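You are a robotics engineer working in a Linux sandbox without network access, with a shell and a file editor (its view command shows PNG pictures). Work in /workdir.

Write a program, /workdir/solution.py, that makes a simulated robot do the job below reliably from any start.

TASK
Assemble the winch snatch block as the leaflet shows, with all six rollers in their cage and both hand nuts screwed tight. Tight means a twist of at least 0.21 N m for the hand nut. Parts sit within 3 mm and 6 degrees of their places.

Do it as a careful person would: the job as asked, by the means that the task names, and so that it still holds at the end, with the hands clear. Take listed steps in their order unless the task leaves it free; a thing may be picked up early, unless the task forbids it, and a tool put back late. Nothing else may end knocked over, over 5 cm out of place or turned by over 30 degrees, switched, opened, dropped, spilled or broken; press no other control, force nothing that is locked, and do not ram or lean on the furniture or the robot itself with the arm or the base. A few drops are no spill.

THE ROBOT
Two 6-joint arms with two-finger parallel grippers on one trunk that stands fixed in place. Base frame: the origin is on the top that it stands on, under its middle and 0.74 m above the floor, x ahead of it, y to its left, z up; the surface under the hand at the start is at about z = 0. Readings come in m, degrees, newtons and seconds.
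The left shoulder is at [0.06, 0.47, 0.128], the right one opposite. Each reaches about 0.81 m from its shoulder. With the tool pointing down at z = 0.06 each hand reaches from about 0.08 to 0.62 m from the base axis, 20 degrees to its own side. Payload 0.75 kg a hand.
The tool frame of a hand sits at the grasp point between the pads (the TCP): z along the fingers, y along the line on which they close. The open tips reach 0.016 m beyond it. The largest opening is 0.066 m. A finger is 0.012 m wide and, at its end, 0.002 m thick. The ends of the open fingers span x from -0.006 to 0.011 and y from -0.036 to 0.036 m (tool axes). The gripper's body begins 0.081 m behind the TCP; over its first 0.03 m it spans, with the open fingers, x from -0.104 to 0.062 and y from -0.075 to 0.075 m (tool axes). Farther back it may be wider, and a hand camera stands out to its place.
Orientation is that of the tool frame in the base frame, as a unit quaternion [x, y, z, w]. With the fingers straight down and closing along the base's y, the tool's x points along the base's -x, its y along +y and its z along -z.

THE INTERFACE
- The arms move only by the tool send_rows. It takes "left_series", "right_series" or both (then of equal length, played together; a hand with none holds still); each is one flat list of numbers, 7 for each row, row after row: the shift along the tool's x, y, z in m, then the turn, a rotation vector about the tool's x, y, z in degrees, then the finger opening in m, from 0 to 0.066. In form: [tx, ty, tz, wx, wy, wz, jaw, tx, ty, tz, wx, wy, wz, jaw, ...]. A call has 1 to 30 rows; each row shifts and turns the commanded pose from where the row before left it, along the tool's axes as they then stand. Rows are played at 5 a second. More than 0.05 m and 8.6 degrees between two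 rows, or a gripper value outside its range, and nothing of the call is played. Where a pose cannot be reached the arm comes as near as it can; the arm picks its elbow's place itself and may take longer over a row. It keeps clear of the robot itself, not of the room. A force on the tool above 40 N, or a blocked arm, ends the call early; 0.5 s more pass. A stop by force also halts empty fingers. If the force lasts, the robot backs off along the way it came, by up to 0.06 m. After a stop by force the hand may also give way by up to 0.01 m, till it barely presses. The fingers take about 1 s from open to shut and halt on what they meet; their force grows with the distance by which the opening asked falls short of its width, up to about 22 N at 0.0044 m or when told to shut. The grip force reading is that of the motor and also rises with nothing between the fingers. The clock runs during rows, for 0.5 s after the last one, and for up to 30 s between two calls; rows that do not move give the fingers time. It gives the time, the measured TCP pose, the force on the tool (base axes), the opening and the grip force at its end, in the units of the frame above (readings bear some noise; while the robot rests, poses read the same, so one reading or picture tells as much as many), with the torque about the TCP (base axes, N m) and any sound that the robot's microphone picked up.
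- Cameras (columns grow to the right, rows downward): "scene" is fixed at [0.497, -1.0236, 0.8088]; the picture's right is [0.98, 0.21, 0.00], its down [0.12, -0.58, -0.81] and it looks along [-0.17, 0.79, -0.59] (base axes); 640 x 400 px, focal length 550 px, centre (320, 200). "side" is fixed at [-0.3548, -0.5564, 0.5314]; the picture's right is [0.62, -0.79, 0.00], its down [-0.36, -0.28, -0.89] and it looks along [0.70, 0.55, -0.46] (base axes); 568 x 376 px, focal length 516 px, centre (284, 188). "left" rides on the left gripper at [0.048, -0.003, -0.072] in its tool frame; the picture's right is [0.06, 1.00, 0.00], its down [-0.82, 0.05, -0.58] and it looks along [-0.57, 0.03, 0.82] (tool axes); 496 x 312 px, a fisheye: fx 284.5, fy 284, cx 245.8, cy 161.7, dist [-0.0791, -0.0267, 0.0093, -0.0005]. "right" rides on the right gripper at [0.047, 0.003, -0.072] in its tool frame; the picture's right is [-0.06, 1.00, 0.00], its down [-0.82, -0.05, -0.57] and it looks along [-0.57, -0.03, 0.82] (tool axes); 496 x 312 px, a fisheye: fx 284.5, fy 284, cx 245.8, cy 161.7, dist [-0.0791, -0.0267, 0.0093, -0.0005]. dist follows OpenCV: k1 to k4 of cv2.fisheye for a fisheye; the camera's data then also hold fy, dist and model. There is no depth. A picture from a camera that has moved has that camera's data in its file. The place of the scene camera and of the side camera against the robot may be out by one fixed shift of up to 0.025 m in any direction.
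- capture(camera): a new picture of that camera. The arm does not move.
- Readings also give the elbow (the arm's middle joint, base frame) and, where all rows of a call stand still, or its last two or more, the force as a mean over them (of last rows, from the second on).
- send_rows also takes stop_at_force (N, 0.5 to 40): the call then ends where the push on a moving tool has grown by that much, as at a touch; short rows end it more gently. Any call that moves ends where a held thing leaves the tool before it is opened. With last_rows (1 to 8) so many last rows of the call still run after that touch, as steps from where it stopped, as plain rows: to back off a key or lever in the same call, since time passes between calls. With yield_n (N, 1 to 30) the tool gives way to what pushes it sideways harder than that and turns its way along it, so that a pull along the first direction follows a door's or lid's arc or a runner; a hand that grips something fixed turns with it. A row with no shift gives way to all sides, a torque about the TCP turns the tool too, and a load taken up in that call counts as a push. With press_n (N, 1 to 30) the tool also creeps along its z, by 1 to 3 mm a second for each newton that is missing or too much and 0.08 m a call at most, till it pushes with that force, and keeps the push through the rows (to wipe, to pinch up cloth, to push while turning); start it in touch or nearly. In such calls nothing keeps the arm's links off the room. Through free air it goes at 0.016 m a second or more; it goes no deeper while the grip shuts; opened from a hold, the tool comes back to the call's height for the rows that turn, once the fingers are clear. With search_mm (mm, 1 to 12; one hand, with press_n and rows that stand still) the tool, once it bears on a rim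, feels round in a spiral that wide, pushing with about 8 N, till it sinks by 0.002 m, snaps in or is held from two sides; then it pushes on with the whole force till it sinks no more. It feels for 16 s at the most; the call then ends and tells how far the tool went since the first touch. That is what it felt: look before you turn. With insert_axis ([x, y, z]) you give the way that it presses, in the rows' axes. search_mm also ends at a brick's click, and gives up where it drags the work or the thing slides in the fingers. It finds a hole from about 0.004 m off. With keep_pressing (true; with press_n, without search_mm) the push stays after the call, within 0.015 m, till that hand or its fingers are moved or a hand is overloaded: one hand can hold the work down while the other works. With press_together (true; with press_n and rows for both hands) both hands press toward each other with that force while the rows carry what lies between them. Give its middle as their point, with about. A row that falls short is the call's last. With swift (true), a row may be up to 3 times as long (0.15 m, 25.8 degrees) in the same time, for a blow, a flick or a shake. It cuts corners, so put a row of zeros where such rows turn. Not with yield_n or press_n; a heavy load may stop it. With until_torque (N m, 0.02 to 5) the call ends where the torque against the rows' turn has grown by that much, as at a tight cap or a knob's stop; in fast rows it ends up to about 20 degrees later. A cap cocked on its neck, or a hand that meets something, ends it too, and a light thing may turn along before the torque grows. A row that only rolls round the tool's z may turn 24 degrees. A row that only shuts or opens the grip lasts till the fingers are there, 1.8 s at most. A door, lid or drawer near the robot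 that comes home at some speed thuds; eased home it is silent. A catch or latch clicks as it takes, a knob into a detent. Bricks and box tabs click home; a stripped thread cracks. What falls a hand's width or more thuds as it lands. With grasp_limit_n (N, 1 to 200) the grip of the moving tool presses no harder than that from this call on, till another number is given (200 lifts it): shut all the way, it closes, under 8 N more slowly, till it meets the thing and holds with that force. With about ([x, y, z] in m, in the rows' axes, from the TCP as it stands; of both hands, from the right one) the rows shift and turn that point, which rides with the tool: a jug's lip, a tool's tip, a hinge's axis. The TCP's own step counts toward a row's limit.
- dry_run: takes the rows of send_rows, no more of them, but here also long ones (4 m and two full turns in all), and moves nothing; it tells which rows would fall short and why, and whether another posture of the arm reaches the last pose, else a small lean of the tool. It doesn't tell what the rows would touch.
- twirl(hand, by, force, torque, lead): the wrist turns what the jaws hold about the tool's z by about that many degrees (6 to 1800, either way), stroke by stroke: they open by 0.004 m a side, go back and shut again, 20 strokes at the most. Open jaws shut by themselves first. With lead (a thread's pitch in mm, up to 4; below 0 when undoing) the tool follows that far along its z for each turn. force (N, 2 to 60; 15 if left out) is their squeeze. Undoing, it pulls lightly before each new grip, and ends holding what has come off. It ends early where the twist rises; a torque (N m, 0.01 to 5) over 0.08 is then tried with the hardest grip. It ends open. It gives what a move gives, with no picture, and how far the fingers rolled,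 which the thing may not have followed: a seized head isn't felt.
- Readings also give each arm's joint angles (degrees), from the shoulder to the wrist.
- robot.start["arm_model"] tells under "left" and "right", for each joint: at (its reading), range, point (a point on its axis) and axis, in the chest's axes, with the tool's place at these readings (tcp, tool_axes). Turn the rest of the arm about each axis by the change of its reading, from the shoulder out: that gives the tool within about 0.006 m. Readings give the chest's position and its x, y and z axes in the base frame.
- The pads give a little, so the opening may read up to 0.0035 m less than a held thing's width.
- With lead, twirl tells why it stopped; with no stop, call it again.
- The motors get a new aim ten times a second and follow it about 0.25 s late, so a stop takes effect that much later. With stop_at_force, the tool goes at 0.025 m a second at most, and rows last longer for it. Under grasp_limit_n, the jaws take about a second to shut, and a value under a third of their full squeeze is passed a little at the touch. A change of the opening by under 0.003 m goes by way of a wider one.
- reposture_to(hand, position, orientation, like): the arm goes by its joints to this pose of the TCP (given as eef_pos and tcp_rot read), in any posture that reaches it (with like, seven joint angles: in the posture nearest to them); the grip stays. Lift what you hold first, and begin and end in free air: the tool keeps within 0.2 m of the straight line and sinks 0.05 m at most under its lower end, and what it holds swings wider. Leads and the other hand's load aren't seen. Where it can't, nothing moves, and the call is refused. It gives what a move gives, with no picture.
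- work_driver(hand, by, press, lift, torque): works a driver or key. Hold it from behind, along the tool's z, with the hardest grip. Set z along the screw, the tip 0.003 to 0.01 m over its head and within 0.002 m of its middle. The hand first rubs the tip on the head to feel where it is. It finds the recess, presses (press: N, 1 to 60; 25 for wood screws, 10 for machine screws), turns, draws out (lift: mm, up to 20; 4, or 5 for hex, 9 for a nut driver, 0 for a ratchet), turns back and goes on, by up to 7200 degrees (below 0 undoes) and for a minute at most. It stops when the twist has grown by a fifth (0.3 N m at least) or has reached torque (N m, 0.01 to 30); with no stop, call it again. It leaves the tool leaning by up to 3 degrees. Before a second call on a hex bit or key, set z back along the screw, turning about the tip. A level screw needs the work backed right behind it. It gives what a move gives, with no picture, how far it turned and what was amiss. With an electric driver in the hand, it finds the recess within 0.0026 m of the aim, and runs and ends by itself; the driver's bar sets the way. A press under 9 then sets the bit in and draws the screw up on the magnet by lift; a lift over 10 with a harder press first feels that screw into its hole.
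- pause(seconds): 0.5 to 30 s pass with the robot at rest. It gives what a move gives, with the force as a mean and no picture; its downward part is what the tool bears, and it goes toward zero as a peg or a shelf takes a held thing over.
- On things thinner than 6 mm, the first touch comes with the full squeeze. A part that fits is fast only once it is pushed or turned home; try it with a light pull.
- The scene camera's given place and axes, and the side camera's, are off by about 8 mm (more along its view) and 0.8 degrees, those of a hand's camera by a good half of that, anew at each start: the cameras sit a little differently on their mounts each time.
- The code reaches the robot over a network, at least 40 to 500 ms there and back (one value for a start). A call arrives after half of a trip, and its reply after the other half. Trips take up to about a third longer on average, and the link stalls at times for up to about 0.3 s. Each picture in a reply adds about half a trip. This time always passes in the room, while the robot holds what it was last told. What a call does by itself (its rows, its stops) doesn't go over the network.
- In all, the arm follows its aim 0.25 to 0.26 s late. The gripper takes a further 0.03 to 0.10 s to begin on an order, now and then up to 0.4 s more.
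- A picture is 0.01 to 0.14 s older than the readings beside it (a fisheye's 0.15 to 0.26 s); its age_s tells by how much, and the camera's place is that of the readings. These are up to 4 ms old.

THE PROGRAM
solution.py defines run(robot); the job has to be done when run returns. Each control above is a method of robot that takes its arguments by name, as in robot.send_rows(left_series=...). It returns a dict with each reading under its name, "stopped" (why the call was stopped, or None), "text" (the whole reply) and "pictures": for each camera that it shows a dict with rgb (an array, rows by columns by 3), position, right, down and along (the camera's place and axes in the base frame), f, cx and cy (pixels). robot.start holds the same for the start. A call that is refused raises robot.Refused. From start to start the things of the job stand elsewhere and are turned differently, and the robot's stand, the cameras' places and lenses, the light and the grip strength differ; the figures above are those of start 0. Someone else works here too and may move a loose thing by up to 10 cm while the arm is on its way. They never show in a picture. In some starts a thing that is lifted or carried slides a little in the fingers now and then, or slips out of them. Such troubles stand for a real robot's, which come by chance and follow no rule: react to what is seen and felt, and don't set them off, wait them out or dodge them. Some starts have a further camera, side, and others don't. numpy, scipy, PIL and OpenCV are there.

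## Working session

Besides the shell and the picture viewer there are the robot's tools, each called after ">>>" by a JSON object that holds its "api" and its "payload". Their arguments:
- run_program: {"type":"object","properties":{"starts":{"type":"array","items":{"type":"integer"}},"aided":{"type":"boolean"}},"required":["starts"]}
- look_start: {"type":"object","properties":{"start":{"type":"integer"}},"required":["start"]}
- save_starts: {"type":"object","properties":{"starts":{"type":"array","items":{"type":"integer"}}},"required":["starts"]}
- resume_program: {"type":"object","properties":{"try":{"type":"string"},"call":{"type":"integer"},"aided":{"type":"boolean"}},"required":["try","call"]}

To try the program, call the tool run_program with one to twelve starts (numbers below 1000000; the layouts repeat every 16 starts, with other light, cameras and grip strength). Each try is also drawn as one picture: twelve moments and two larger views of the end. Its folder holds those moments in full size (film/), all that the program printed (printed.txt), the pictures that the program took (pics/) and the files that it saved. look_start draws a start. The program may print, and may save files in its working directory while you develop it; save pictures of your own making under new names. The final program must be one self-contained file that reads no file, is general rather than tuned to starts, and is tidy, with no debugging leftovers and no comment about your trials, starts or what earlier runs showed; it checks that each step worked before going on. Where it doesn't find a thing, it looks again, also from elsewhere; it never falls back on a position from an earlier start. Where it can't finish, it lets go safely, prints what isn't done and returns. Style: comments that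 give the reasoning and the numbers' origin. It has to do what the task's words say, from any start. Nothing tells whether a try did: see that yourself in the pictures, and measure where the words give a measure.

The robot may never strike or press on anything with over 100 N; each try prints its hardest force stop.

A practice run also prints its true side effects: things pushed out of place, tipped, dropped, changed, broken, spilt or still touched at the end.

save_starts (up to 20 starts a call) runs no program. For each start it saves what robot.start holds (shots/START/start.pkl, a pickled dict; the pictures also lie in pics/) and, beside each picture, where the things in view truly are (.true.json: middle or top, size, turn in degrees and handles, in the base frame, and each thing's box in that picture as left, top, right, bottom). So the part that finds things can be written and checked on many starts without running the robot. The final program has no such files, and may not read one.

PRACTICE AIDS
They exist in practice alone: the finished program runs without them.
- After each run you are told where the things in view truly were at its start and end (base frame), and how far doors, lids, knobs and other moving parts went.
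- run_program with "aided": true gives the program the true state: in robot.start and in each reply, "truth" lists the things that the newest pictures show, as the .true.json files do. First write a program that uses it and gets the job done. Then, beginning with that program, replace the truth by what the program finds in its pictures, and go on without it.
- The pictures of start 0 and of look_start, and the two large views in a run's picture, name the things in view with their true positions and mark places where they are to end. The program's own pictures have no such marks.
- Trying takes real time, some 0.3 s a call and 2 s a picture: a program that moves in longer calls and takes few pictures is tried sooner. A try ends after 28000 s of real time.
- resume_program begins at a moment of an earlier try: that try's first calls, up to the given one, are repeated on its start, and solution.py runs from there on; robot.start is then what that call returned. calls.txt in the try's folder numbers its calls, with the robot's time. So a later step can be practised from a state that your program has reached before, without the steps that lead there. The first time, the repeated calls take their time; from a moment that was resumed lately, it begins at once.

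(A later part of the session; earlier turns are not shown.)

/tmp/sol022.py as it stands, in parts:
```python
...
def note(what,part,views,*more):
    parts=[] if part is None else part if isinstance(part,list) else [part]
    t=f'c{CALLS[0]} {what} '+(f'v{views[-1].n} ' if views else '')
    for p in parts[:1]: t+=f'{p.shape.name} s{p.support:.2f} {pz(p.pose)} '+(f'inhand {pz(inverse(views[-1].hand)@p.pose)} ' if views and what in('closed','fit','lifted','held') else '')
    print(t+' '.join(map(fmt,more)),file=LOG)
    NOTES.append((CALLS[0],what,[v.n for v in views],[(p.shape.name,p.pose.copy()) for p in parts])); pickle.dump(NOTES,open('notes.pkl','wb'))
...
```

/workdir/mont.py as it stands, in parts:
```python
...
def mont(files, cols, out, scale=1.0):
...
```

>>> {"api": "run_program", "payload": {"starts": [48,49,50,51,52,53,54,55,56,57,58,59]}}

```text
start 48: the program ran to its end; ended at 1536 s after 1337 calls; force stops 0; side effects: none; picture: runs/023_start48/film.png
truly, at the start (base frame, m): lower cheek middle [0.198, 0.082, 0.031], turned -149.0 degrees; thrust washer middle [0.333, -0.133, 0.014], turned -90.0 degrees; thrust washer middle [0.333, -0.211, 0.014], turned -90.0 degrees; inner race middle [0.492, -0.219, 0.015], turned 173.0 degrees; rope sheave middle [0.303, 0.397, 0.015], turned -90.0 degrees; roller cage middle [0.421, 0.131, 0.01], turned 149.0 degrees; steel roller middle [0.456, -0.124, 0.014], turned -21.0 degrees; steel roller middle [0.321, -0.062, 0.01], turned -143.0 degrees; steel roller middle [0.322, -0.307, 0.014], turned 67.0 degrees; steel roller middle [0.196, -0.268, 0.01], turned -83.0 degrees; steel roller middle [0.222, -0.065, 0.01], turned -144.0 degrees; steel roller middle [0.299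, -0.36, 0.01], turned -139.0 degrees; spacer bush middle [0.134, -0.269, 0.015], turned -171.0 degrees; anchor eye middle [0.12, -0.16, 0.008], turned -143.0 degrees; upper cheek middle [0.437, 0.354, 0.024], turned -90.0 degrees; hand nut middle [0.57, -0.202, 0.009], turned 167.0 degrees
truly, at the end (base frame, m): lower cheek middle [0.198, 0.082, 0.031], turned -149.0 degrees; thrust washer middle [0.232, 0.101, 0.036], turned -100.0 degrees; thrust washer middle [0.232, 0.102, 0.01], turned 1.0 degrees; inner race middle [0.232, 0.102, 0.023], turned -99.0 degrees; rope sheave middle [0.233, 0.1, 0.023], turned -135.0 degrees; roller cage middle [0.232, 0.101, 0.022], turned 92.0 degrees; steel roller middle [0.214, 0.088, 0.024], turned 1.0 degrees; steel roller middle [0.253, 0.09, 0.023], turned -109.0 degrees; steel roller middle [0.233, 0.078, 0.023], turned 49.0 degrees; steel roller middle [0.232, 0.123, 0.023], turned -43.0 degrees; steel roller middle [0.213, 0.111, 0.024], turned -97.0 degrees; steel roller middle [0.251, 0.113, 0.023], turned -27.0 degrees; spacer bush middle [0.15, 0.053, 0.023], turned -150.0 degrees; anchor eye middle [0.119, 0.036, 0.015], turned -150.0 degrees; upper cheek middle [0.206, 0.086, 0.05], turned -150.0 degrees; hand nut middle [0.15, 0.053, 0.052], turned 38.0 degrees
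The snatch block is assembled, and both hand nuts are tight.

start 49: the program ran to its end; ended at 1864 s after 1421 calls; force stops 0; side effects: none; picture: runs/023_start49/film.png
truly, at the start (base frame, m): lower cheek middle [0.242, 0.11, 0.031], turned 14.0 degrees; thrust washer middle [0.333, -0.133, 0.014], turned -90.0 degrees; thrust washer middle [0.333, -0.211, 0.014], turned -90.0 degrees; inner race middle [0.625, -0.188, 0.011], turned 90.0 degrees; rope sheave middle [0.3, 0.401, 0.015], turned -91.0 degrees; roller cage middle [0.446, 0.144, 0.01], turned -150.0 degrees; steel roller middle [0.493, -0.127, 0.014], turned -105.0 degrees; steel roller middle [0.404, -0.247, 0.014], turned 69.0 degrees; steel roller middle [0.179, -0.279, 0.01], turned 33.0 degrees; steel roller middle [0.456, -0.004, 0.01], turned -126.0 degrees; steel roller middle [0.303, -0.057, 0.01], turned -43.0 degrees; steel roller middle [0.187, -0.369, 0.01], turned 76.0 degrees; spacer bush middle [0.628, -0.259, 0.015], turned 166.0 degrees; anchor eye middle [0.469, -0.206, 0.012], turned -90.0 degrees; upper cheek middle [0.434, 0.357, 0.024], turned -91.0 degrees; hand nut middle [0.443, 0.048, 0.009], turned 16.0 degrees
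truly, at the end (base frame, m): lower cheek middle [0.242, 0.11, 0.031], turned 14.0 degrees; thrust washer middle [0.205, 0.1, 0.01], turned -121.0 degrees; thrust washer middle [0.204, 0.099, 0.036], turned -76.0 degrees; inner race middle [0.204, 0.1, 0.023], turned -121.0 degrees; rope sheave middle [0.203, 0.099, 0.023], turned -137.0 degrees; roller cage middle [0.204, 0.1, 0.022], turned -165.0 degrees; steel roller middle [0.197, 0.077, 0.023], turned -115.0 degrees; steel roller middle [0.209, 0.121, 0.023], turned 122.0 degrees; steel roller middle [0.188, 0.115, 0.023], turned 92.0 degrees; steel roller middle [0.219, 0.083, 0.023], turned -126.0 degrees; steel roller middle [0.181, 0.094, 0.023], turned -47.0 degrees; steel roller middle [0.225, 0.104, 0.024], turned 166.0 degrees; spacer bush middle [0.296, 0.123, 0.023], turned -106.0 degrees; anchor eye middle [0.331, 0.131, 0.015], turned 13.0 degrees; upper cheek middle [0.233, 0.107, 0.05], turned 14.0 degrees; hand nut middle [0.296, 0.123, 0.052], turned -22.0 degrees
Trying again, as the right arm stopped: pose out of reach.
Trying again, as the left arm stopped: stopped in row 9 (left hand): the held thing left the tool; the commanded pose is now the measured one.
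The snatch block is assembled, and both hand nuts are tight.

start 50: the program ran to its end; ended at 1612 s after 1382 calls; force stops 0; side effects: none; picture: runs/023_start50/film.png
truly, at the start (base frame, m): lower cheek middle [0.301, 0.083, 0.031], turned -100.0 degrees; thrust washer middle [0.333, -0.133, 0.014], turned -90.0 degrees; thrust washer middle [0.333, -0.211, 0.014], turned -90.0 degrees; inner race middle [0.43, -0.034, 0.011], turned 90.0 degrees; rope sheave middle [0.291, 0.385, 0.015], turned -89.0 degrees; roller cage middle [0.451, 0.102, 0.01], turned 83.0 degrees; steel roller middle [0.574, -0.237, 0.01], turned -124.0 degrees; steel roller middle [0.485, -0.301, 0.014], turned -4.0 degrees; steel roller middle [0.197, -0.131, 0.01], turned 97.0 degrees; steel roller middle [0.181, 0.055, 0.01], turned 176.0 degrees; steel roller middle [0.228, -0.157, 0.01], turned -6.0 degrees; steel roller middle [0.326, -0.379, 0.01], turned 169.0 degrees; spacer bush middle [0.418, 0.177, 0.015], turned 161.0 degrees; anchor eye middle [0.469, -0.206, 0.012], turned -90.0 degrees; upper cheek middle [0.504, 0.371, 0.024], turned -1.0 degrees; hand nut middle [0.176, -0.276, 0.009], turned -124.0 degrees
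truly, at the end (base frame, m): lower cheek middle [0.3, 0.084, 0.031], turned -100.0 degrees; thrust washer middle [0.307, 0.122, 0.036], turned -81.0 degrees; thrust washer middle [0.307, 0.122, 0.01], turned -25.0 degrees; inner race middle [0.307, 0.122, 0.023], turned 95.0 degrees; rope sheave middle [0.307, 0.122, 0.023], turned -114.0 degrees; roller cage middle [0.307, 0.122, 0.022], turned 80.0 degrees; steel roller middle [0.29, 0.137, 0.023], turned 3.0 degrees; steel roller middle [0.31, 0.144, 0.023], turned -33.0 degrees; steel roller middle [0.329, 0.129, 0.023], turned -169.0 degrees; steel roller middle [0.304, 0.1, 0.023], turned 161.0 degrees; steel roller middle [0.286, 0.114, 0.023], turned 151.0 degrees; steel roller middle [0.325, 0.108, 0.023], turned -102.0 degrees; spacer bush middle [0.291, 0.028, 0.023], turned 139.0 degrees; anchor eye middle [0.284, -0.007, 0.015], turned -101.0 degrees; upper cheek middle [0.302, 0.092, 0.05], turned -100.0 degrees; hand nut middle [0.291, 0.028, 0.052], turned -90.0 degrees
The snatch block is assembled, and both hand nuts are tight.

start 51: the program ran to its end; ended at 1967 s after 1387 calls; force stops 0; side effects: none; picture: runs/023_start51/film.png
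truly, at the start (base frame, m): lower cheek middle [0.335, 0.09, 0.031], turned -91.0 degrees; thrust washer middle [0.333, -0.133, 0.014], turned -90.0 degrees; thrust washer middle [0.333, -0.211, 0.014], turned -90.0 degrees; inner race middle [0.478, -0.018, 0.011], turned -174.0 degrees; rope sheave middle [0.297, 0.342, 0.015], turned -89.0 degrees; roller cage middle [0.213, 0.106, 0.01], turned -101.0 degrees; steel roller middle [0.445, 0.106, 0.01], turned 69.0 degrees; steel roller middle [0.462, -0.311, 0.014], turned -32.0 degrees; steel roller middle [0.224, -0.013, 0.01], turned 63.0 degrees; steel roller middle [0.33, -0.286, 0.014], turned 121.0 degrees; steel roller middle [0.324, -0.315, 0.014], turned -41.0 degrees; steel roller middle [0.192, -0.092, 0.01], turned -38.0 degrees; spacer bush middle [0.467, -0.1, 0.019], turned -101.0 degrees; anchor eye middle [0.457, -0.191, 0.012], turned -136.0 degrees; upper cheek middle [0.429, 0.366, 0.024], turned -89.0 degrees; hand nut middle [0.471, 0.061, 0.009], turned 110.0 degrees
truly, at the end (base frame, m): lower cheek middle [0.336, 0.09, 0.031], turned -91.0 degrees; thrust washer middle [0.336, 0.128, 0.036], turned -31.0 degrees; thrust washer middle [0.336, 0.129, 0.01], turned 45.0 degrees; inner race middle [0.336, 0.128, 0.023], turned 152.0 degrees; rope sheave middle [0.337, 0.128, 0.023], turned -105.0 degrees; roller cage middle [0.336, 0.128, 0.022], turned -92.0 degrees; steel roller middle [0.317, 0.118, 0.024], turned -57.0 degrees; steel roller middle [0.335, 0.107, 0.024], turned 165.0 degrees; spacer bush middle [0.334, 0.035, 0.023], turned -77.0 degrees; anchor eye middle [0.333, -0.001, 0.015], turned -91.0 degrees; upper cheek middle [0.336, 0.099, 0.05], turned -91.0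 degrees; hand nut middle [0.334, 0.034, 0.052], turned 143.0 degrees; hand nut middle [0.336, 0.129, 0.052], turned -179.0 degrees; orange t-shirt middle [0.331, 0.574, 0.036], its own corners (two of the hem, then the upper outer ends) [[0.253, 0.62, 0.006], [0.422, 0.627, 0.007], [0.383, 0.587, 0.006], [0.305, 0.568, 0.005]], the middle of its top edge [0.419, 0.539, 0.017], 18% lying open; sheave tray middle [0.367, 0.363, 0.006], turned -89.0 degrees; t-shirt basket middle [0.33, 0.662, 0.03], turned -180.0 degrees
Trying again, as the left arm stopped: stopped in row 5 (left hand): the held thing left the tool; the commanded pose is now the measured one.
Trying again, as the inner race is not where it was.
The snatch block is assembled, and both hand nuts are tight.

start 52: the program ran to its end; ended at 1690 s after 1454 calls; force stops 0; side effects: none; picture: runs/023_start52/film.png
truly, at the start (base frame, m): lower cheek middle [0.32, 0.095, 0.031], turned -90.0 degrees; thrust washer middle [0.333, -0.133, 0.014], turned -90.0 degrees; thrust washer middle [0.333, -0.211, 0.014], turned -90.0 degrees; inner race middle [0.427, -0.371, 0.011], turned 40.0 degrees; rope sheave middle [0.296, 0.358, 0.015], turned 8.0 degrees; roller cage middle [0.179, 0.214, 0.01], turned -107.0 degrees; steel roller middle [0.487, -0.049, 0.01], turned -133.0 degrees; steel roller middle [0.489, -0.292, 0.014], turned 54.0 degrees; steel roller middle [0.35, -0.339, 0.01], turned 103.0 degrees; steel roller middle [0.174, -0.244, 0.01], turned 168.0 degrees; steel roller middle [0.227, 0.07, 0.01], turned -167.0 degrees; steel roller middle [0.134, -0.22, 0.01], turned 92.0 degrees; spacer bush middle [0.414, 0.106, 0.015], turned 75.0 degrees; anchor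 eye middle [0.324, -0.05, 0.008], turned -179.0 degrees; upper cheek middle [0.484, 0.396, 0.024], turned -20.0 degrees; hand nut middle [0.491, 0.024, 0.009], turned 81.0 degrees
truly, at the end (base frame, m): lower cheek middle [0.319, 0.096, 0.031], turned -90.0 degrees; thrust washer middle [0.32, 0.135, 0.01], turned -74.0 degrees; thrust washer middle [0.32, 0.134, 0.036], turned -60.0 degrees; inner race middle [0.32, 0.135, 0.023], turned 152.0 degrees; rope sheave middle [0.32, 0.134, 0.023], turned -22.0 degrees; roller cage middle [0.32, 0.134, 0.022], turned -90.0 degrees; steel roller middle [0.32, 0.113, 0.024], turned 9.0 degrees; steel roller middle [0.339, 0.124, 0.023], turned -177.0 degrees; steel roller middle [0.319, 0.157, 0.023], turned 64.0 degrees; steel roller middle [0.301, 0.123, 0.023], turned 145.0 degrees; steel roller middle [0.3, 0.145, 0.023], turned -129.0 degrees; steel roller middle [0.339, 0.145, 0.023], turned 99.0 degrees; spacer bush middle [0.319, 0.039, 0.023], turned 51.0 degrees; anchor eye middle [0.319, 0.004, 0.015], turned -90.0 degrees; upper cheek middle [0.32, 0.104, 0.05], turned -90.0 degrees; hand nut middle [0.32, 0.135, 0.052], turned 48.0 degrees
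Trying again, as the inner race is not where it was.
The snatch block is assembled, and both hand nuts are tight.

start 53: the program ran to its end; ended at 1845 s after 1492 calls; force stops 0; side effects: none; picture: runs/023_start53/film.png
truly, at the start (base frame, m): lower cheek middle [0.252, 0.107, 0.031], turned -165.0 degrees; thrust washer middle [0.333, -0.133, 0.014], turned -90.0 degrees; thrust washer middle [0.333, -0.211, 0.014], turned -90.0 degrees; inner race middle [0.403, -0.382, 0.011], turned -133.0 degrees; rope sheave middle [0.298, 0.394, 0.015], turned -91.0 degrees; roller cage middle [0.451, 0.033, 0.01], turned 173.0 degrees; steel roller middle [0.46, -0.044, 0.01], turned 143.0 degrees; steel roller middle [0.109, -0.356, 0.01], turned -140.0 degrees; steel roller middle [0.314, -0.359, 0.01], turned -49.0 degrees; steel roller middle [0.198, -0.036, 0.01], turned 145.0 degrees; steel roller middle [0.456, -0.288, 0.014], turned 134.0 degrees; steel roller middle [0.392, -0.119, 0.014], turned 136.0 degrees; spacer bush middle [0.585, -0.204, 0.015], turned -29.0 degrees; anchor eye middle [0.471, -0.164, 0.012], turned -98.0 degrees; upper cheek middle [0.432, 0.349, 0.024], turned -91.0 degrees; hand nut middle [0.217, -0.212, 0.009], turned -66.0 degrees
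truly, at the end (base frame, m): lower cheek middle [0.251, 0.107, 0.031], turned -166.0 degrees; thrust washer middle [0.289, 0.117, 0.01], turned -32.0 degrees; thrust washer middle [0.289, 0.118, 0.036], turned -126.0 degrees; rope sheave middle [0.289, 0.116, 0.023], turned -121.0 degrees; roller cage middle [0.289, 0.117, 0.022], turned 134.0 degrees; steel roller middle [0.304, 0.1, 0.023], turned 128.0 degrees; steel roller middle [0.267, 0.111, 0.024], turned 87.0 degrees; steel roller middle [0.311, 0.123, 0.023], turned -123.0 degrees; steel roller middle [0.283, 0.096, 0.023], turned 159.0 degrees; steel roller middle [0.295, 0.138, 0.023], turned -80.0 degrees; spacer bush middle [0.196, 0.093, 0.023], turned -69.0 degrees; anchor eye middle [0.162, 0.083, 0.015], turned -164.0 degrees; upper cheek middle [0.259, 0.109, 0.05], turned -166.0 degrees; hand nut middle [0.197, 0.093, 0.052], turned -24.0 degrees; hand nut middle [0.289, 0.117, 0.052], turned -119.0 degrees; orange t-shirt middle [0.331, 0.574, 0.036], its own corners (two of the hem, then the upper outer ends) [[0.253, 0.62, 0.006], [0.422, 0.627, 0.007], [0.383, 0.587, 0.006], [0.305, 0.568, 0.005]], the middle of its top edge [0.419, 0.539, 0.017], 18% lying open
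Trying again, as the left arm stopped: stopped in row 11 (left hand): the held thing left the tool; the commanded pose is now the measured one.
The snatch block is assembled, and both hand nuts are tight.

start 54: the program ran to its end; ended at 1449 s after 1225 calls; force stops 0; side effects: none; picture: runs/023_start54/film.png
truly, at the start (base frame, m): lower cheek middle [0.243, 0.03, 0.031], turned 7.0 degrees; thrust washer middle [0.333, -0.133, 0.014], turned -90.0 degrees; thrust washer middle [0.333, -0.211, 0.014], turned -90.0 degrees; inner race middle [0.316, -0.284, 0.015], turned 149.0 degrees; rope sheave middle [0.303, 0.397, 0.015], turned -90.0 degrees; roller cage middle [0.179, 0.202, 0.01], turned 78.0 degrees; steel roller middle [0.471, -0.02, 0.01], turned 91.0 degrees; steel roller middle [0.404, -0.217, 0.014], turned -159.0 degrees; steel roller middle [0.405, -0.156, 0.014], turned -94.0 degrees; steel roller middle [0.176, -0.104, 0.01], turned 25.0 degrees; steel roller middle [0.309, -0.376, 0.01], turned 30.0 degrees; steel roller middle [0.18, -0.248, 0.01], turned 55.0 degrees; spacer bush middle [0.466, 0.135, 0.015], turned 67.0 degrees; anchor eye middle [0.469, -0.206, 0.012], turned -90.0 degrees; upper cheek middle [0.437, 0.354, 0.024], turned -90.0 degrees; hand nut middle [0.417, 0.027, 0.009], turned -165.0 degrees
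truly, at the end (base frame, m): lower cheek middle [0.243, 0.031, 0.031], turned 6.0 degrees; thrust washer middle [0.204, 0.026, 0.036], turned -69.0 degrees; thrust washer middle [0.204, 0.026, 0.01], turned -69.0 degrees; inner race middle [0.204, 0.026, 0.023], turned 171.0 degrees; rope sheave middle [0.205, 0.026, 0.023], turned -143.0 degrees; roller cage middle [0.205, 0.026, 0.022], turned -54.0 degrees; steel roller middle [0.227, 0.028, 0.024], turned 48.0 degrees; steel roller middle [0.195, 0.005, 0.023], turned -123.0 degrees; steel roller middle [0.182, 0.023, 0.023], turned -118.0 degrees; steel roller middle [0.219, 0.008, 0.023], turned 80.0 degrees; steel roller middle [0.214, 0.047, 0.023], turned 78.0 degrees; steel roller middle [0.192, 0.044, 0.023], turned 102.0 degrees; spacer bush middle [0.299, 0.037, 0.023], turned 38.0 degrees; anchor eye middle [0.334, 0.04, 0.015], turned 6.0 degrees; upper cheek middle [0.234, 0.029, 0.05], turned 6.0 degrees; hand nut middle [0.298, 0.037, 0.052], turned 106.0 degrees
Trying again, as the cage is not where it was.
Trying again, as the eye has slipped.
The snatch block is assembled, and both hand nuts are tight.

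start 55: the program ran to its end; ended at 1612 s after 1331 calls; force stops 0; side effects: none; picture: runs/023_start55/film.png
truly, at the start (base frame, m): lower cheek middle [0.192, 0.103, 0.031], turned 172.0 degrees; thrust washer middle [0.333, -0.133, 0.014], turned -90.0 degrees; thrust washer middle [0.333, -0.211, 0.014], turned -90.0 degrees; inner race middle [0.434, -0.002, 0.011], turned -168.0 degrees; rope sheave middle [0.305, 0.41, 0.015], turned -90.0 degrees; roller cage middle [0.203, 0.25, 0.01], turned 95.0 degrees; steel roller middle [0.297, -0.377, 0.01], turned -129.0 degrees; steel roller middle [0.48, 0.017, 0.01], turned -28.0 degrees; steel roller middle [0.201, -0.413, 0.01], turned -71.0 degrees; steel roller middle [0.24, -0.381, 0.01], turned -34.0 degrees; steel roller middle [0.26, -0.054, 0.01], turned 176.0 degrees; steel roller middle [0.495, -0.118, 0.014], turned 5.0 degrees; spacer bush middle [0.341, -0.071, 0.015], turned -171.0 degrees; anchor eye middle [0.451, -0.23, 0.012], turned 151.0 degrees; upper cheek middle [0.439, 0.367, 0.024], turned -90.0 degrees; hand nut middle [0.478, -0.357, 0.009], turned 104.0 degrees
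truly, at the end (base frame, m): lower cheek middle [0.192, 0.103, 0.031], turned 172.0 degrees; thrust washer middle [0.231, 0.098, 0.036], turned -97.0 degrees; thrust washer middle [0.231, 0.098, 0.01], turned -24.0 degrees; inner race middle [0.231, 0.097, 0.023], turned 169.0 degrees; rope sheave middle [0.23, 0.097, 0.023], turned -127.0 degrees; roller cage middle [0.231, 0.097, 0.022], turned 51.0 degrees; steel roller middle [0.209, 0.101, 0.024], turned -138.0 degrees; steel roller middle [0.239, 0.075, 0.023], turned -151.0 degrees; steel roller middle [0.216, 0.08, 0.023], turned 154.0 degrees; spacer bush middle [0.137, 0.111, 0.023], turned -177.0 degrees; anchor eye middle [0.102, 0.117, 0.015], turned 170.0 degrees; upper cheek middle [0.201, 0.102, 0.05], turned 172.0 degrees; hand nut middle [0.137, 0.111, 0.052], turned 135.0 degrees; hand nut middle [0.231, 0.097, 0.052], turned -50.0 degrees; orange t-shirt middle [0.331, 0.574, 0.036], its own corners (two of the hem, then the upper outer ends) [[0.253, 0.62, 0.006], [0.422, 0.627, 0.007], [0.383, 0.587, 0.006], [0.305, 0.568, 0.005]], the middle of its top edge [0.419, 0.539, 0.017], 18% lying open; sheave tray middle [0.377, 0.365, 0.006], turned -90.0 degrees
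The snatch block is assembled, and both hand nuts are tight.

start 56: the program ran to its end; ended at 1784 s after 1459 calls; force stops 0; side effects: none; picture: runs/023_start56/film.png
truly, at the start (base frame, m): lower cheek middle [0.274, 0.104, 0.031], turned -1.0 degrees; thrust washer middle [0.333, -0.133, 0.014], turned -90.0 degrees; thrust washer middle [0.333, -0.211, 0.014], turned -90.0 degrees; inner race middle [0.119, -0.257, 0.011], turned -67.0 degrees; rope sheave middle [0.303, 0.397, 0.015], turned -90.0 degrees; roller cage middle [0.326, 0.276, 0.014], turned 20.0 degrees; steel roller middle [0.197, -0.017, 0.01], turned 93.0 degrees; steel roller middle [0.197, -0.185, 0.01], turned 94.0 degrees; steel roller middle [0.432, -0.101, 0.014], turned -127.0 degrees; steel roller middle [0.072, -0.219, 0.01], turned -2.0 degrees; steel roller middle [0.489, -0.116, 0.014], turned 38.0 degrees; steel roller middle [0.148, -0.119, 0.01], turned 163.0 degrees; spacer bush middle [0.454, 0.033, 0.015], turned 104.0 degrees; anchor eye middle [0.445, -0.256, 0.012], turned 140.0 degrees; upper cheek middle [0.437, 0.354, 0.024], turned -90.0 degrees; hand nut middle [0.323, -0.048, 0.009], turned -124.0 degrees
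truly, at the end (base frame, m): lower cheek middle [0.274, 0.103, 0.031], turned -1.0 degrees; thrust washer middle [0.235, 0.103, 0.01], turned -90.0 degrees; thrust washer middle [0.235, 0.103, 0.036], turned -30.0 degrees; inner race middle [0.235, 0.103, 0.023], turned -46.0 degrees; rope sheave middle [0.236, 0.103, 0.023], turned -137.0 degrees; roller cage middle [0.235, 0.103, 0.022], turned -60.0 degrees; steel roller middle [0.225, 0.084, 0.023], turned 65.0 degrees; steel roller middle [0.247, 0.084, 0.023], turned 134.0 degrees; steel roller middle [0.247, 0.122, 0.023], turned -52.0 degrees; steel roller middle [0.258, 0.103, 0.023], turned -84.0 degrees; steel roller middle [0.213, 0.102, 0.023], turned 40.0 degrees; steel roller middle [0.225, 0.122, 0.023], turned -175.0 degrees; spacer bush middle [0.33, 0.103, 0.023], turned 119.0 degrees; anchor eye middle [0.365, 0.102, 0.015], turned -1.0 degrees; upper cheek middle [0.265, 0.103, 0.05], turned -1.0 degrees; hand nut middle [0.235, 0.104, 0.052], turned -136.0 degrees
Trying again, as the cage is not where it was.
Trying again, as the cage does not go in.
The snatch block is assembled, and both hand nuts are tight.

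start 57: the program ran to its end; ended at 1424 s after 1228 calls; force stops 0; side effects: none; picture: runs/023_start57/film.png
truly, at the start (base frame, m): lower cheek middle [0.286, 0.088, 0.031], turned 57.0 degrees; thrust washer middle [0.333, -0.133, 0.014], turned -90.0 degrees; thrust washer middle [0.333, -0.211, 0.014], turned -90.0 degrees; inner race middle [0.389, -0.058, 0.011], turned -87.0 degrees; rope sheave middle [0.303, 0.397, 0.015], turned -90.0 degrees; roller cage middle [0.181, 0.312, 0.01], turned 139.0 degrees; steel roller middle [0.226, -0.214, 0.01], turned 31.0 degrees; steel roller middle [0.483, 0.167, 0.01], turned 19.0 degrees; steel roller middle [0.203, -0.073, 0.01], turned -64.0 degrees; steel roller middle [0.426, 0.024, 0.01], turned 102.0 degrees; steel roller middle [0.385, -0.186, 0.014], turned -33.0 degrees; steel roller middle [0.35, -0.286, 0.014], turned -42.0 degrees; spacer bush middle [0.457, -0.033, 0.015], turned -10.0 degrees; anchor eye middle [0.46, -0.198, 0.012], turned 92.0 degrees; upper cheek middle [0.485, 0.406, 0.024], turned 173.0 degrees; hand nut middle [0.152, -0.065, 0.009], turned 25.0 degrees
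truly, at the end (base frame, m): lower cheek middle [0.285, 0.09, 0.031], turned 57.0 degrees; thrust washer middle [0.263, 0.057, 0.036], turned -48.0 degrees; thrust washer middle [0.264, 0.058, 0.01], turned -64.0 degrees; inner race middle [0.263, 0.057, 0.023], turned -119.0 degrees; rope sheave middle [0.262, 0.057, 0.023], turned -141.0 degrees; roller cage middle [0.263, 0.057, 0.022], turned 118.0 degrees; steel roller middle [0.273, 0.037, 0.023], turned 149.0 degrees; steel roller middle [0.285, 0.057, 0.024], turned -171.0 degrees; steel roller middle [0.25, 0.039, 0.023], turned -44.0 degrees; steel roller middle [0.252, 0.076, 0.023], turned 35.0 degrees; steel roller middle [0.275, 0.075, 0.024], turned -26.0 degrees; steel roller middle [0.241, 0.057, 0.023], turned -73.0 degrees; spacer bush middle [0.316, 0.137, 0.023], turned -1.0 degrees; anchor eye middle [0.335, 0.166, 0.015], turned 57.0 degrees; upper cheek middle [0.281, 0.082, 0.05], turned 57.0 degrees; hand nut middle [0.316, 0.137, 0.052], turned 64.0 degrees
Trying again, as the roller is not where it was.
The snatch block is assembled, and both hand nuts are tight.

start 58: the program ran to its end; ended at 1837 s after 1347 calls; force stops 0; side effects: none; picture: runs/023_start58/film.png
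truly, at the start (base frame, m): lower cheek middle [0.243, 0.083, 0.031], turned -107.0 degrees; thrust washer middle [0.333, -0.133, 0.014], turned -90.0 degrees; thrust washer middle [0.333, -0.211, 0.014], turned -90.0 degrees; inner race middle [0.123, -0.322, 0.011], turned 113.0 degrees; rope sheave middle [0.301, 0.407, 0.015], turned -92.0 degrees; roller cage middle [0.396, 0.127, 0.01], turned -49.0 degrees; steel roller middle [0.282, -0.078, 0.01], turned -117.0 degrees; steel roller middle [0.424, -0.058, 0.01], turned 135.0 degrees; steel roller middle [0.228, -0.099, 0.01], turned -23.0 degrees; steel roller middle [0.325, -0.346, 0.01], turned 153.0 degrees; steel roller middle [0.318, -0.39, 0.01], turned 78.0 degrees; steel roller middle [0.209, -0.162, 0.01], turned -174.0 degrees; spacer bush middle [0.453, -0.01, 0.015], turned 33.0 degrees; anchor eye middle [0.469, -0.206, 0.012], turned -90.0 degrees; upper cheek middle [0.433, 0.358, 0.024], turned -92.0 degrees; hand nut middle [0.162, -0.225, 0.009], turned -22.0 degrees
truly, at the end (base frame, m): lower cheek middle [0.243, 0.083, 0.031], turned -107.0 degrees; thrust washer middle [0.254, 0.12, 0.036], turned -92.0 degrees; thrust washer middle [0.255, 0.12, 0.01], turned -3.0 degrees; inner race middle [0.254, 0.12, 0.023], turned 162.0 degrees; rope sheave middle [0.255, 0.119, 0.023], turned -125.0 degrees; roller cage middle [0.254, 0.12, 0.022], turned -50.0 degrees; steel roller middle [0.232, 0.116, 0.023], turned -32.0 degrees; steel roller middle [0.276, 0.124, 0.023], turned -167.0 degrees; steel roller middle [0.241, 0.137, 0.023], turned -86.0 degrees; steel roller middle [0.247, 0.098, 0.023], turned 168.0 degrees; steel roller middle [0.269, 0.103, 0.023], turned 165.0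 degrees; steel roller middle [0.261, 0.141, 0.023], turned 151.0 degrees; spacer bush middle [0.226, 0.029, 0.023], turned 57.0 degrees; anchor eye middle [0.215, -0.005, 0.015], turned -108.0 degrees; upper cheek middle [0.245, 0.091, 0.05], turned -107.0 degrees; hand nut middle [0.254, 0.12, 0.052], turned 27.0 degrees
The snatch block is assembled, and both hand nuts are tight.

start 59: the program ran to its end; ended at 2100 s after 1401 calls; force stops 0; side effects: none; picture: runs/023_start59/film.png
truly, at the start (base frame, m): lower cheek middle [0.383, 0.1, 0.031], turned 90.0 degrees; thrust washer middle [0.333, -0.133, 0.014], turned -90.0 degrees; thrust washer middle [0.333, -0.211, 0.014], turned -90.0 degrees; inner race middle [0.445, -0.287, 0.015], turned 46.0 degrees; rope sheave middle [0.176, 0.239, 0.011], turned 103.0 degrees; roller cage middle [0.189, 0.063, 0.01], turned -88.0 degrees; steel roller middle [0.226, -0.273, 0.01], turned 52.0 degrees; steel roller middle [0.463, -0.124, 0.014], turned -94.0 degrees; steel roller middle [0.323, -0.038, 0.01], turned -165.0 degrees; steel roller middle [0.438, -0.029, 0.01], turned -43.0 degrees; steel roller middle [0.233, -0.351, 0.01], turned 90.0 degrees; steel roller middle [0.459, -0.182, 0.014], turned 25.0 degrees; spacer bush middle [0.532, -0.261, 0.015], turned -108.0 degrees; anchor eye middle [0.134, -0.038, 0.008], turned -150.0 degrees; upper cheek middle [0.428, 0.364, 0.024], turned -88.0 degrees; hand nut middle [0.342, -0.397, 0.009], turned 52.0 degrees
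truly, at the end (base frame, m): lower cheek middle [0.381, 0.101, 0.031], turned 90.0 degrees; thrust washer middle [0.381, 0.062, 0.036], turned -74.0 degrees; thrust washer middle [0.38, 0.062, 0.01], turned 0.0 degrees; inner race middle [0.381, 0.062, 0.023], turned 46.0 degrees; rope sheave middle [0.381, 0.061, 0.023], turned 118.0 degrees; roller cage middle [0.38, 0.062, 0.022], turned -30.0 degrees; steel roller middle [0.401, 0.072, 0.023], turned -157.0 degrees; steel roller middle [0.361, 0.051, 0.023], turned -91.0 degrees; steel roller middle [0.361, 0.072, 0.023], turned -164.0 degrees; steel roller middle [0.38, 0.084, 0.024], turned -99.0 degrees; steel roller middle [0.4, 0.051, 0.023], turned 165.0 degrees; steel roller middle [0.38, 0.039, 0.023], turned 67.0 degrees; spacer bush middle [0.381, 0.157, 0.023], turned -17.0 degrees; anchor eye middle [0.382, 0.192, 0.018], turned 88.0 degrees; upper cheek middle [0.381, 0.093, 0.05], turned 89.0 degrees; hand nut middle [0.381, 0.157, 0.052], turned 97.0 degrees
The snatch block is assembled, and both hand nuts are tight.
```

View /workdir/runs/023_start51/film.png

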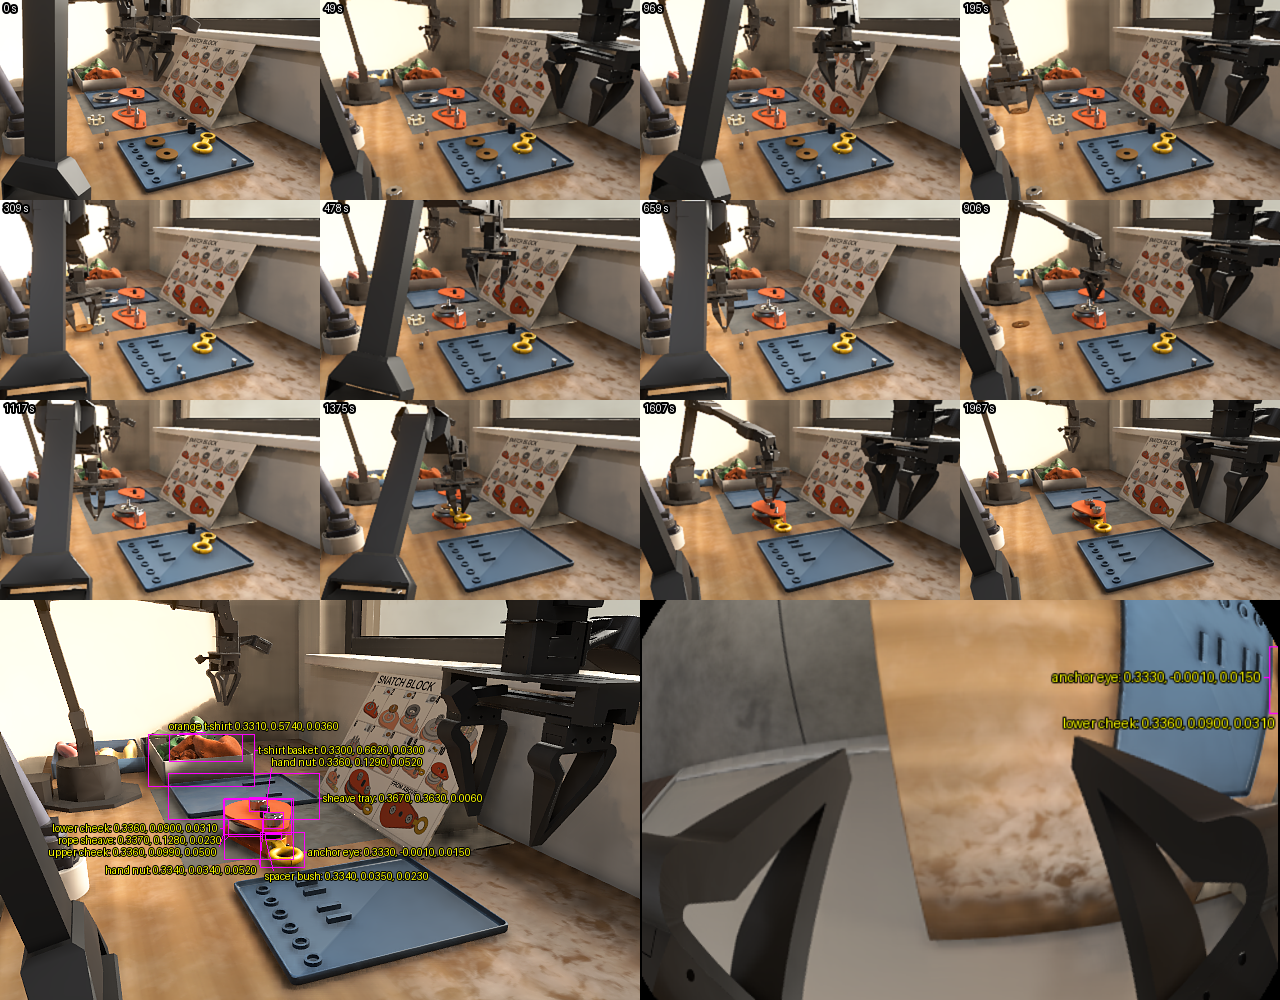

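```bash
cd /workdir
cp /tmp/final_023.py dev/final_023.txt; ls runs/023_start51 runs/023_start51/film; ls runs/023_start51/pics | wc -l;  ls runs/023_start51/pics | head
```

```text
runs/023_start51:
calls.txt
film
film.png
pics
printed.txt
solution.py

runs/023_start51/film:
00_0s.png
01_49s.png
02_96s.png
03_195s.png
04_309s.png
05_478s.png
06_659s.png
07_906s.png
08_1117s.png
09_1375s.png
10_1607s.png
11_1967s.png
344
000_left.json
000_left.png
000_right.json
000_right.png
000_scene.json
000_scene.png
000_side.json
000_side.png
006_left.json
006_left.png
```

```bash
cd /workdir && cat mont.py; grep capture runs/023_start56/calls.txt | awk '{printf "%s:%d ", $1,$2}' | cut -c1-1500
```

```text
import cv2, numpy as np, sys
def mont(files, cols, out, scale=1.0):
    ims=[cv2.imread(f) if isinstance(f,str) else f for f in files]
    ims=[i for i in ims if i is not None]
    h=max(i.shape[0] for i in ims); w=max(i.shape[1] for i in ims)
    rows=(len(ims)+cols-1)//cols
    M=np.zeros((rows*h,cols*w,3),np.uint8)
    for k,i in enumerate(ims):
        M[k//cols*h:k//cols*h+i.shape[0],k%cols*w:k%cols*w+i.shape[1]]=i
    if scale!=1: M=cv2.resize(M,None,fx=scale,fy=scale,interpolation=cv2.INTER_CUBIC if scale>1 else cv2.INTER_AREA)
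    cv2.imwrite(out,M)
if __name__=='__main__':
    mont(sys.argv[4:],int(sys.argv[2]),sys.argv[1],float(sys.argv[3]))
5:7 8:11 11:15 14:18 17:21 20:27 23:32 26:35 29:38 34:46 37:49 40:52 43:56 46:59 49:64 52:67 55:70 58:73 61:77 64:81 67:84 70:87 77:128 82:133 87:137 92:142 97:149 101:154 128:186 133:192 147:208 151:213 168:230 173:235 178:241 194:260 201:269 216:284 223:293 227:298 244:319 247:322 256:331 273:349 280:358 285:364 291:372 296:377 301:381 306:386 311:390 316:395 321:401 337:421 342:427 349:435 355:441 361:447 368:454 375:462 381:468 388:476 413:506 418:510 423:514 428:519 433:523 438:530 443:536 458:553 464:560 479:575 483:578 487:582 491:589 495:592 519:625 526:631 554:667 558:672 574:690 580:697 592:709 597:716 601:721 631:761 636:766 651:783 656:790 668:802 673:807 679:813 695:832 700:838 711:849 718:859 722:863 737:882 743:889 754:900 761:912 765:917 781:934 786:940 798:953 805:962 809:967 825:985 829:990 842:1004 847:1009 852:1015 883:1055 888:1062 902:1077 907:1083 914:1091 924:1100 929:1105 934:1111 953:1131 957:1136 976:1156 983:1166 988:1172 1018:1213 1023:1219 1039:1237 1044:1243 1059:1258 1064:1262 1069:1269 1086:1288 1090:1293 1105:1308 1110:1316 1115:1321 1132:1340 1145:1354 1152:1365 1163:1381 1173:1397 1183:1413 1193:1429 1203:1446 1213:1462 1231:1485 1248:1503 1255:1512 1260:1517 1292:1560 1297:1566 1314:1585 1327:1598 1333:1608 1344:1625 1354:1640 1364:1656 1374:1671 1384:1687 1394:1702 1404:1718 1422:1740 1436:1755 1442:1762 1454:1776 
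```

```bash
cd /workdir && python3 - <<'E'
from mont import mont
import cv2,glob
ims=[]
for n in (337,342,349,355,361,368,375,381,388,458,464,479):
    im=cv2.imread(glob.glob(f'runs/023_start56/pics/{n+1:03d}_*.png')[0])[60:312,110:390].copy()
    cv2.putText(im,str(n),(5,15),0,.5,(0,255,255),1); ims.append(im)
mont(ims,4,'v/a.png',1.3)
E
```

```text
Traceback (most recent call last):
  File "<stdin>", line 5, in <module>
IndexError: list index out of range
```

View /workdir/v/a.png

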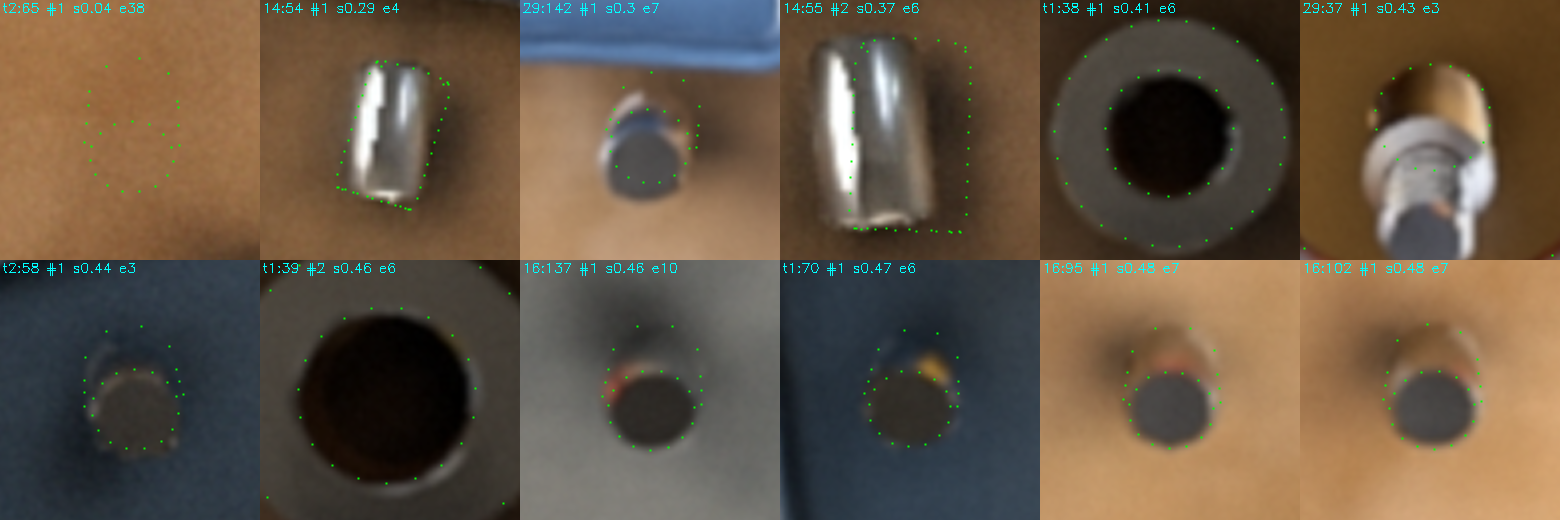

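```bash
cd /workdir && cat > dev/raw.py <<'E'
# raw.py RUN cols scale call... : montage of a tidy run's own pictures (by call number in calls.txt)
import sys,glob,cv2,re; sys.path.insert(0,'/workdir')
from mont import mont
def pics(run):
    d='/workdir/runs/'+run
    calls=[int(l.split()[0]) for l in open(d+'/calls.txt') if 'capture' in l]
    fs=sorted((f for f in glob.glob(d+'/pics/*.png') if not f.split('/')[-1].startswith('000')),key=lambda f:int(f.split('/')[-1].split('_')[0]))
    return dict(zip(calls,fs))
if __name__=='__main__':
    P=pics(sys.argv[1]); ims=[]
    for n in map(int,sys.argv[4:]):
        im=cv2.imread(P[n])[20:280,106:386].copy(); cv2.putText(im,str(n),(5,15),0,.5,(0,255,255),1); ims.append(im)
    mont(ims,int(sys.argv[2]),'/workdir/v/a.png',float(sys.argv[3]))
E
python3 dev/raw.py 023_start56 4 1.2 337 342 349 355 361 368 375 381 388 458 464 479
```

```text
(no output)
```

View /workdir/v/a.png

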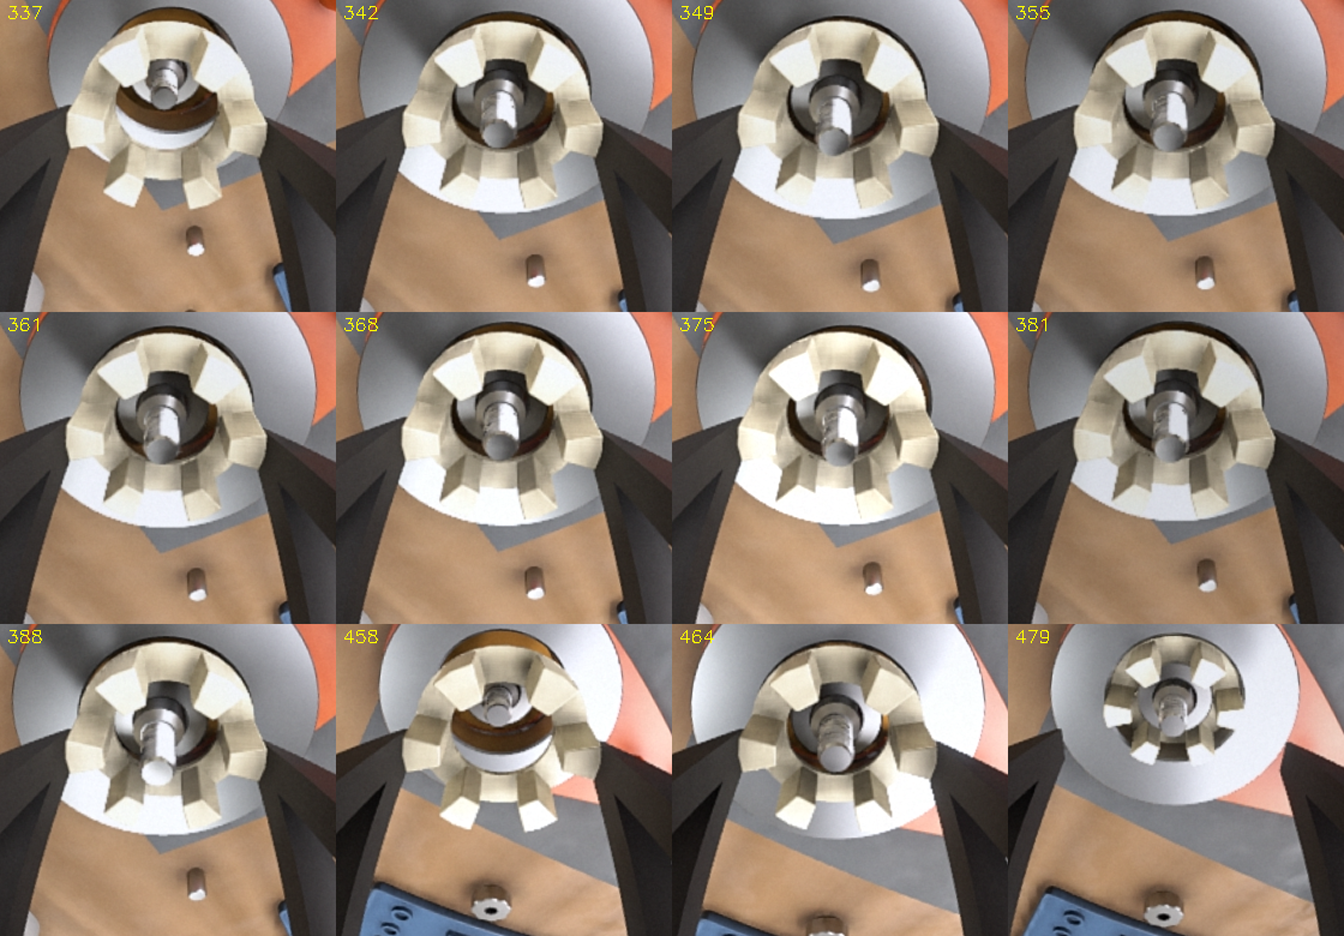

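```bash
cd /workdir && python3 - <<'E'
import glob,re,collections
for f in sorted(glob.glob('runs/02[12]_*/log.txt')):
    L=open(f).read().split('\n')
    att=collections.Counter(); sh=[]; seen=False; race=None
    for l in L:
        m=re.match(r'c\d+ SHORT (.*?) (\d) ',l)
        if m:
            if int(m[2])>0: att[m[1]]+=1
            if m[1]=='cage' and not seen: seen=True; s0=sh[-1]; r0=race
        m=re.match(r'c\d+ guide sheave \S+ \[(\S+) (\S+)',l)
        if m: sh.append((float(m[1]),float(m[2])))
        m=re.match(r'c\d+ guide inner race \S+ \[(\S+) (\S+)',l)
        if m: race=(float(m[1]),float(m[2]))
    if seen: print(f[5:-8],'sheave off',s0,round((s0[0]**2+s0[1]**2)**.5,1),'end',sh[-1],dict(att))
E
```

```text
021_start1 sheave off (0.3, 0.2) 0.4 end (-0.1, -0.7) {'washer': 1}
021_start14 sheave off (0.4, 0.4) 0.6 end (0.6, 0.5) {'cage': 1}
021_start16 sheave off (-0.1, 0.3) 0.3 end (1.9, -0.0) {'cage': 12, 'washer': 1}
021_start2 sheave off (0.7, 0.2) 0.7 end (0.7, 0.1) {'cage': 1, 'hand nut': 1}
021_start20 sheave off (1.0, -0.2) 1.0 end (1.0, -0.2) {}
021_start21 sheave off (-0.3, -0.2) 0.4 end (-0.5, 0.2) {'bush': 1}
021_start24 sheave off (0.2, -0.1) 0.2 end (0.3, -0.2) {}
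021_start25 sheave off (0.4, 0.2) 0.4 end (-1.2, 1.6) {'inner race': 1}
021_start27 sheave off (0.0, -0.4) 0.4 end (-0.6, -0.4) {'cage': 1, 'bush': 6}
021_start28 sheave off (0.6, 0.8) 1.0 end (1.0, 0.6) {'bush': 2, 'eye': 1}
021_start29 sheave off (0.1, -0.3) 0.3 end (-0.1, -0.4) {'inner race': 20, 'roller': 1}
021_start7 sheave off (-1.0, 0.2) 1.0 end (-1.1, 0.5) {}
022_start1 sheave off (0.7, -0.8) 1.1 end (0.4, -0.7) {'hand nut': 1}
022_start16 sheave off (0.6, -0.2) 0.6 end (0.9, -0.5) {}
022_start20 sheave off (0.5, 0.5) 0.7 end (0.9, 0.6) {}
022_start29 sheave off (-0.3, 0.0) 0.3 end (-0.7, -0.0) {'washer': 1}
022_start35 sheave off (0.6, 0.4) 0.7 end (0.6, 1.0) {}
022_start38 sheave off (0.5, -0.9) 1.0 end (0.6, -1.1) {}
022_start41 sheave off (-0.3, 0.0) 0.3 end (-0.9, 0.5) {'hand nut': 1}
022_start42 sheave off (0.3, 1.0) 1.0 end (0.3, 1.0) {'bush': 2, 'eye': 1}
022_start44 sheave off (0.4, 0.9) 1.0 end (-0.1, 0.6) {'roller': 1, 'bush': 1, 'eye': 2}
022_start46 sheave off (-0.7, 0.8) 1.1 end (-0.3, 0.8) {}
022_start47 sheave off (0.2, -0.2) 0.3 end (0.3, -0.5) {}
022_start7 sheave off (-0.4, 1.0) 1.1 end (-0.3, -0.0) {}
```

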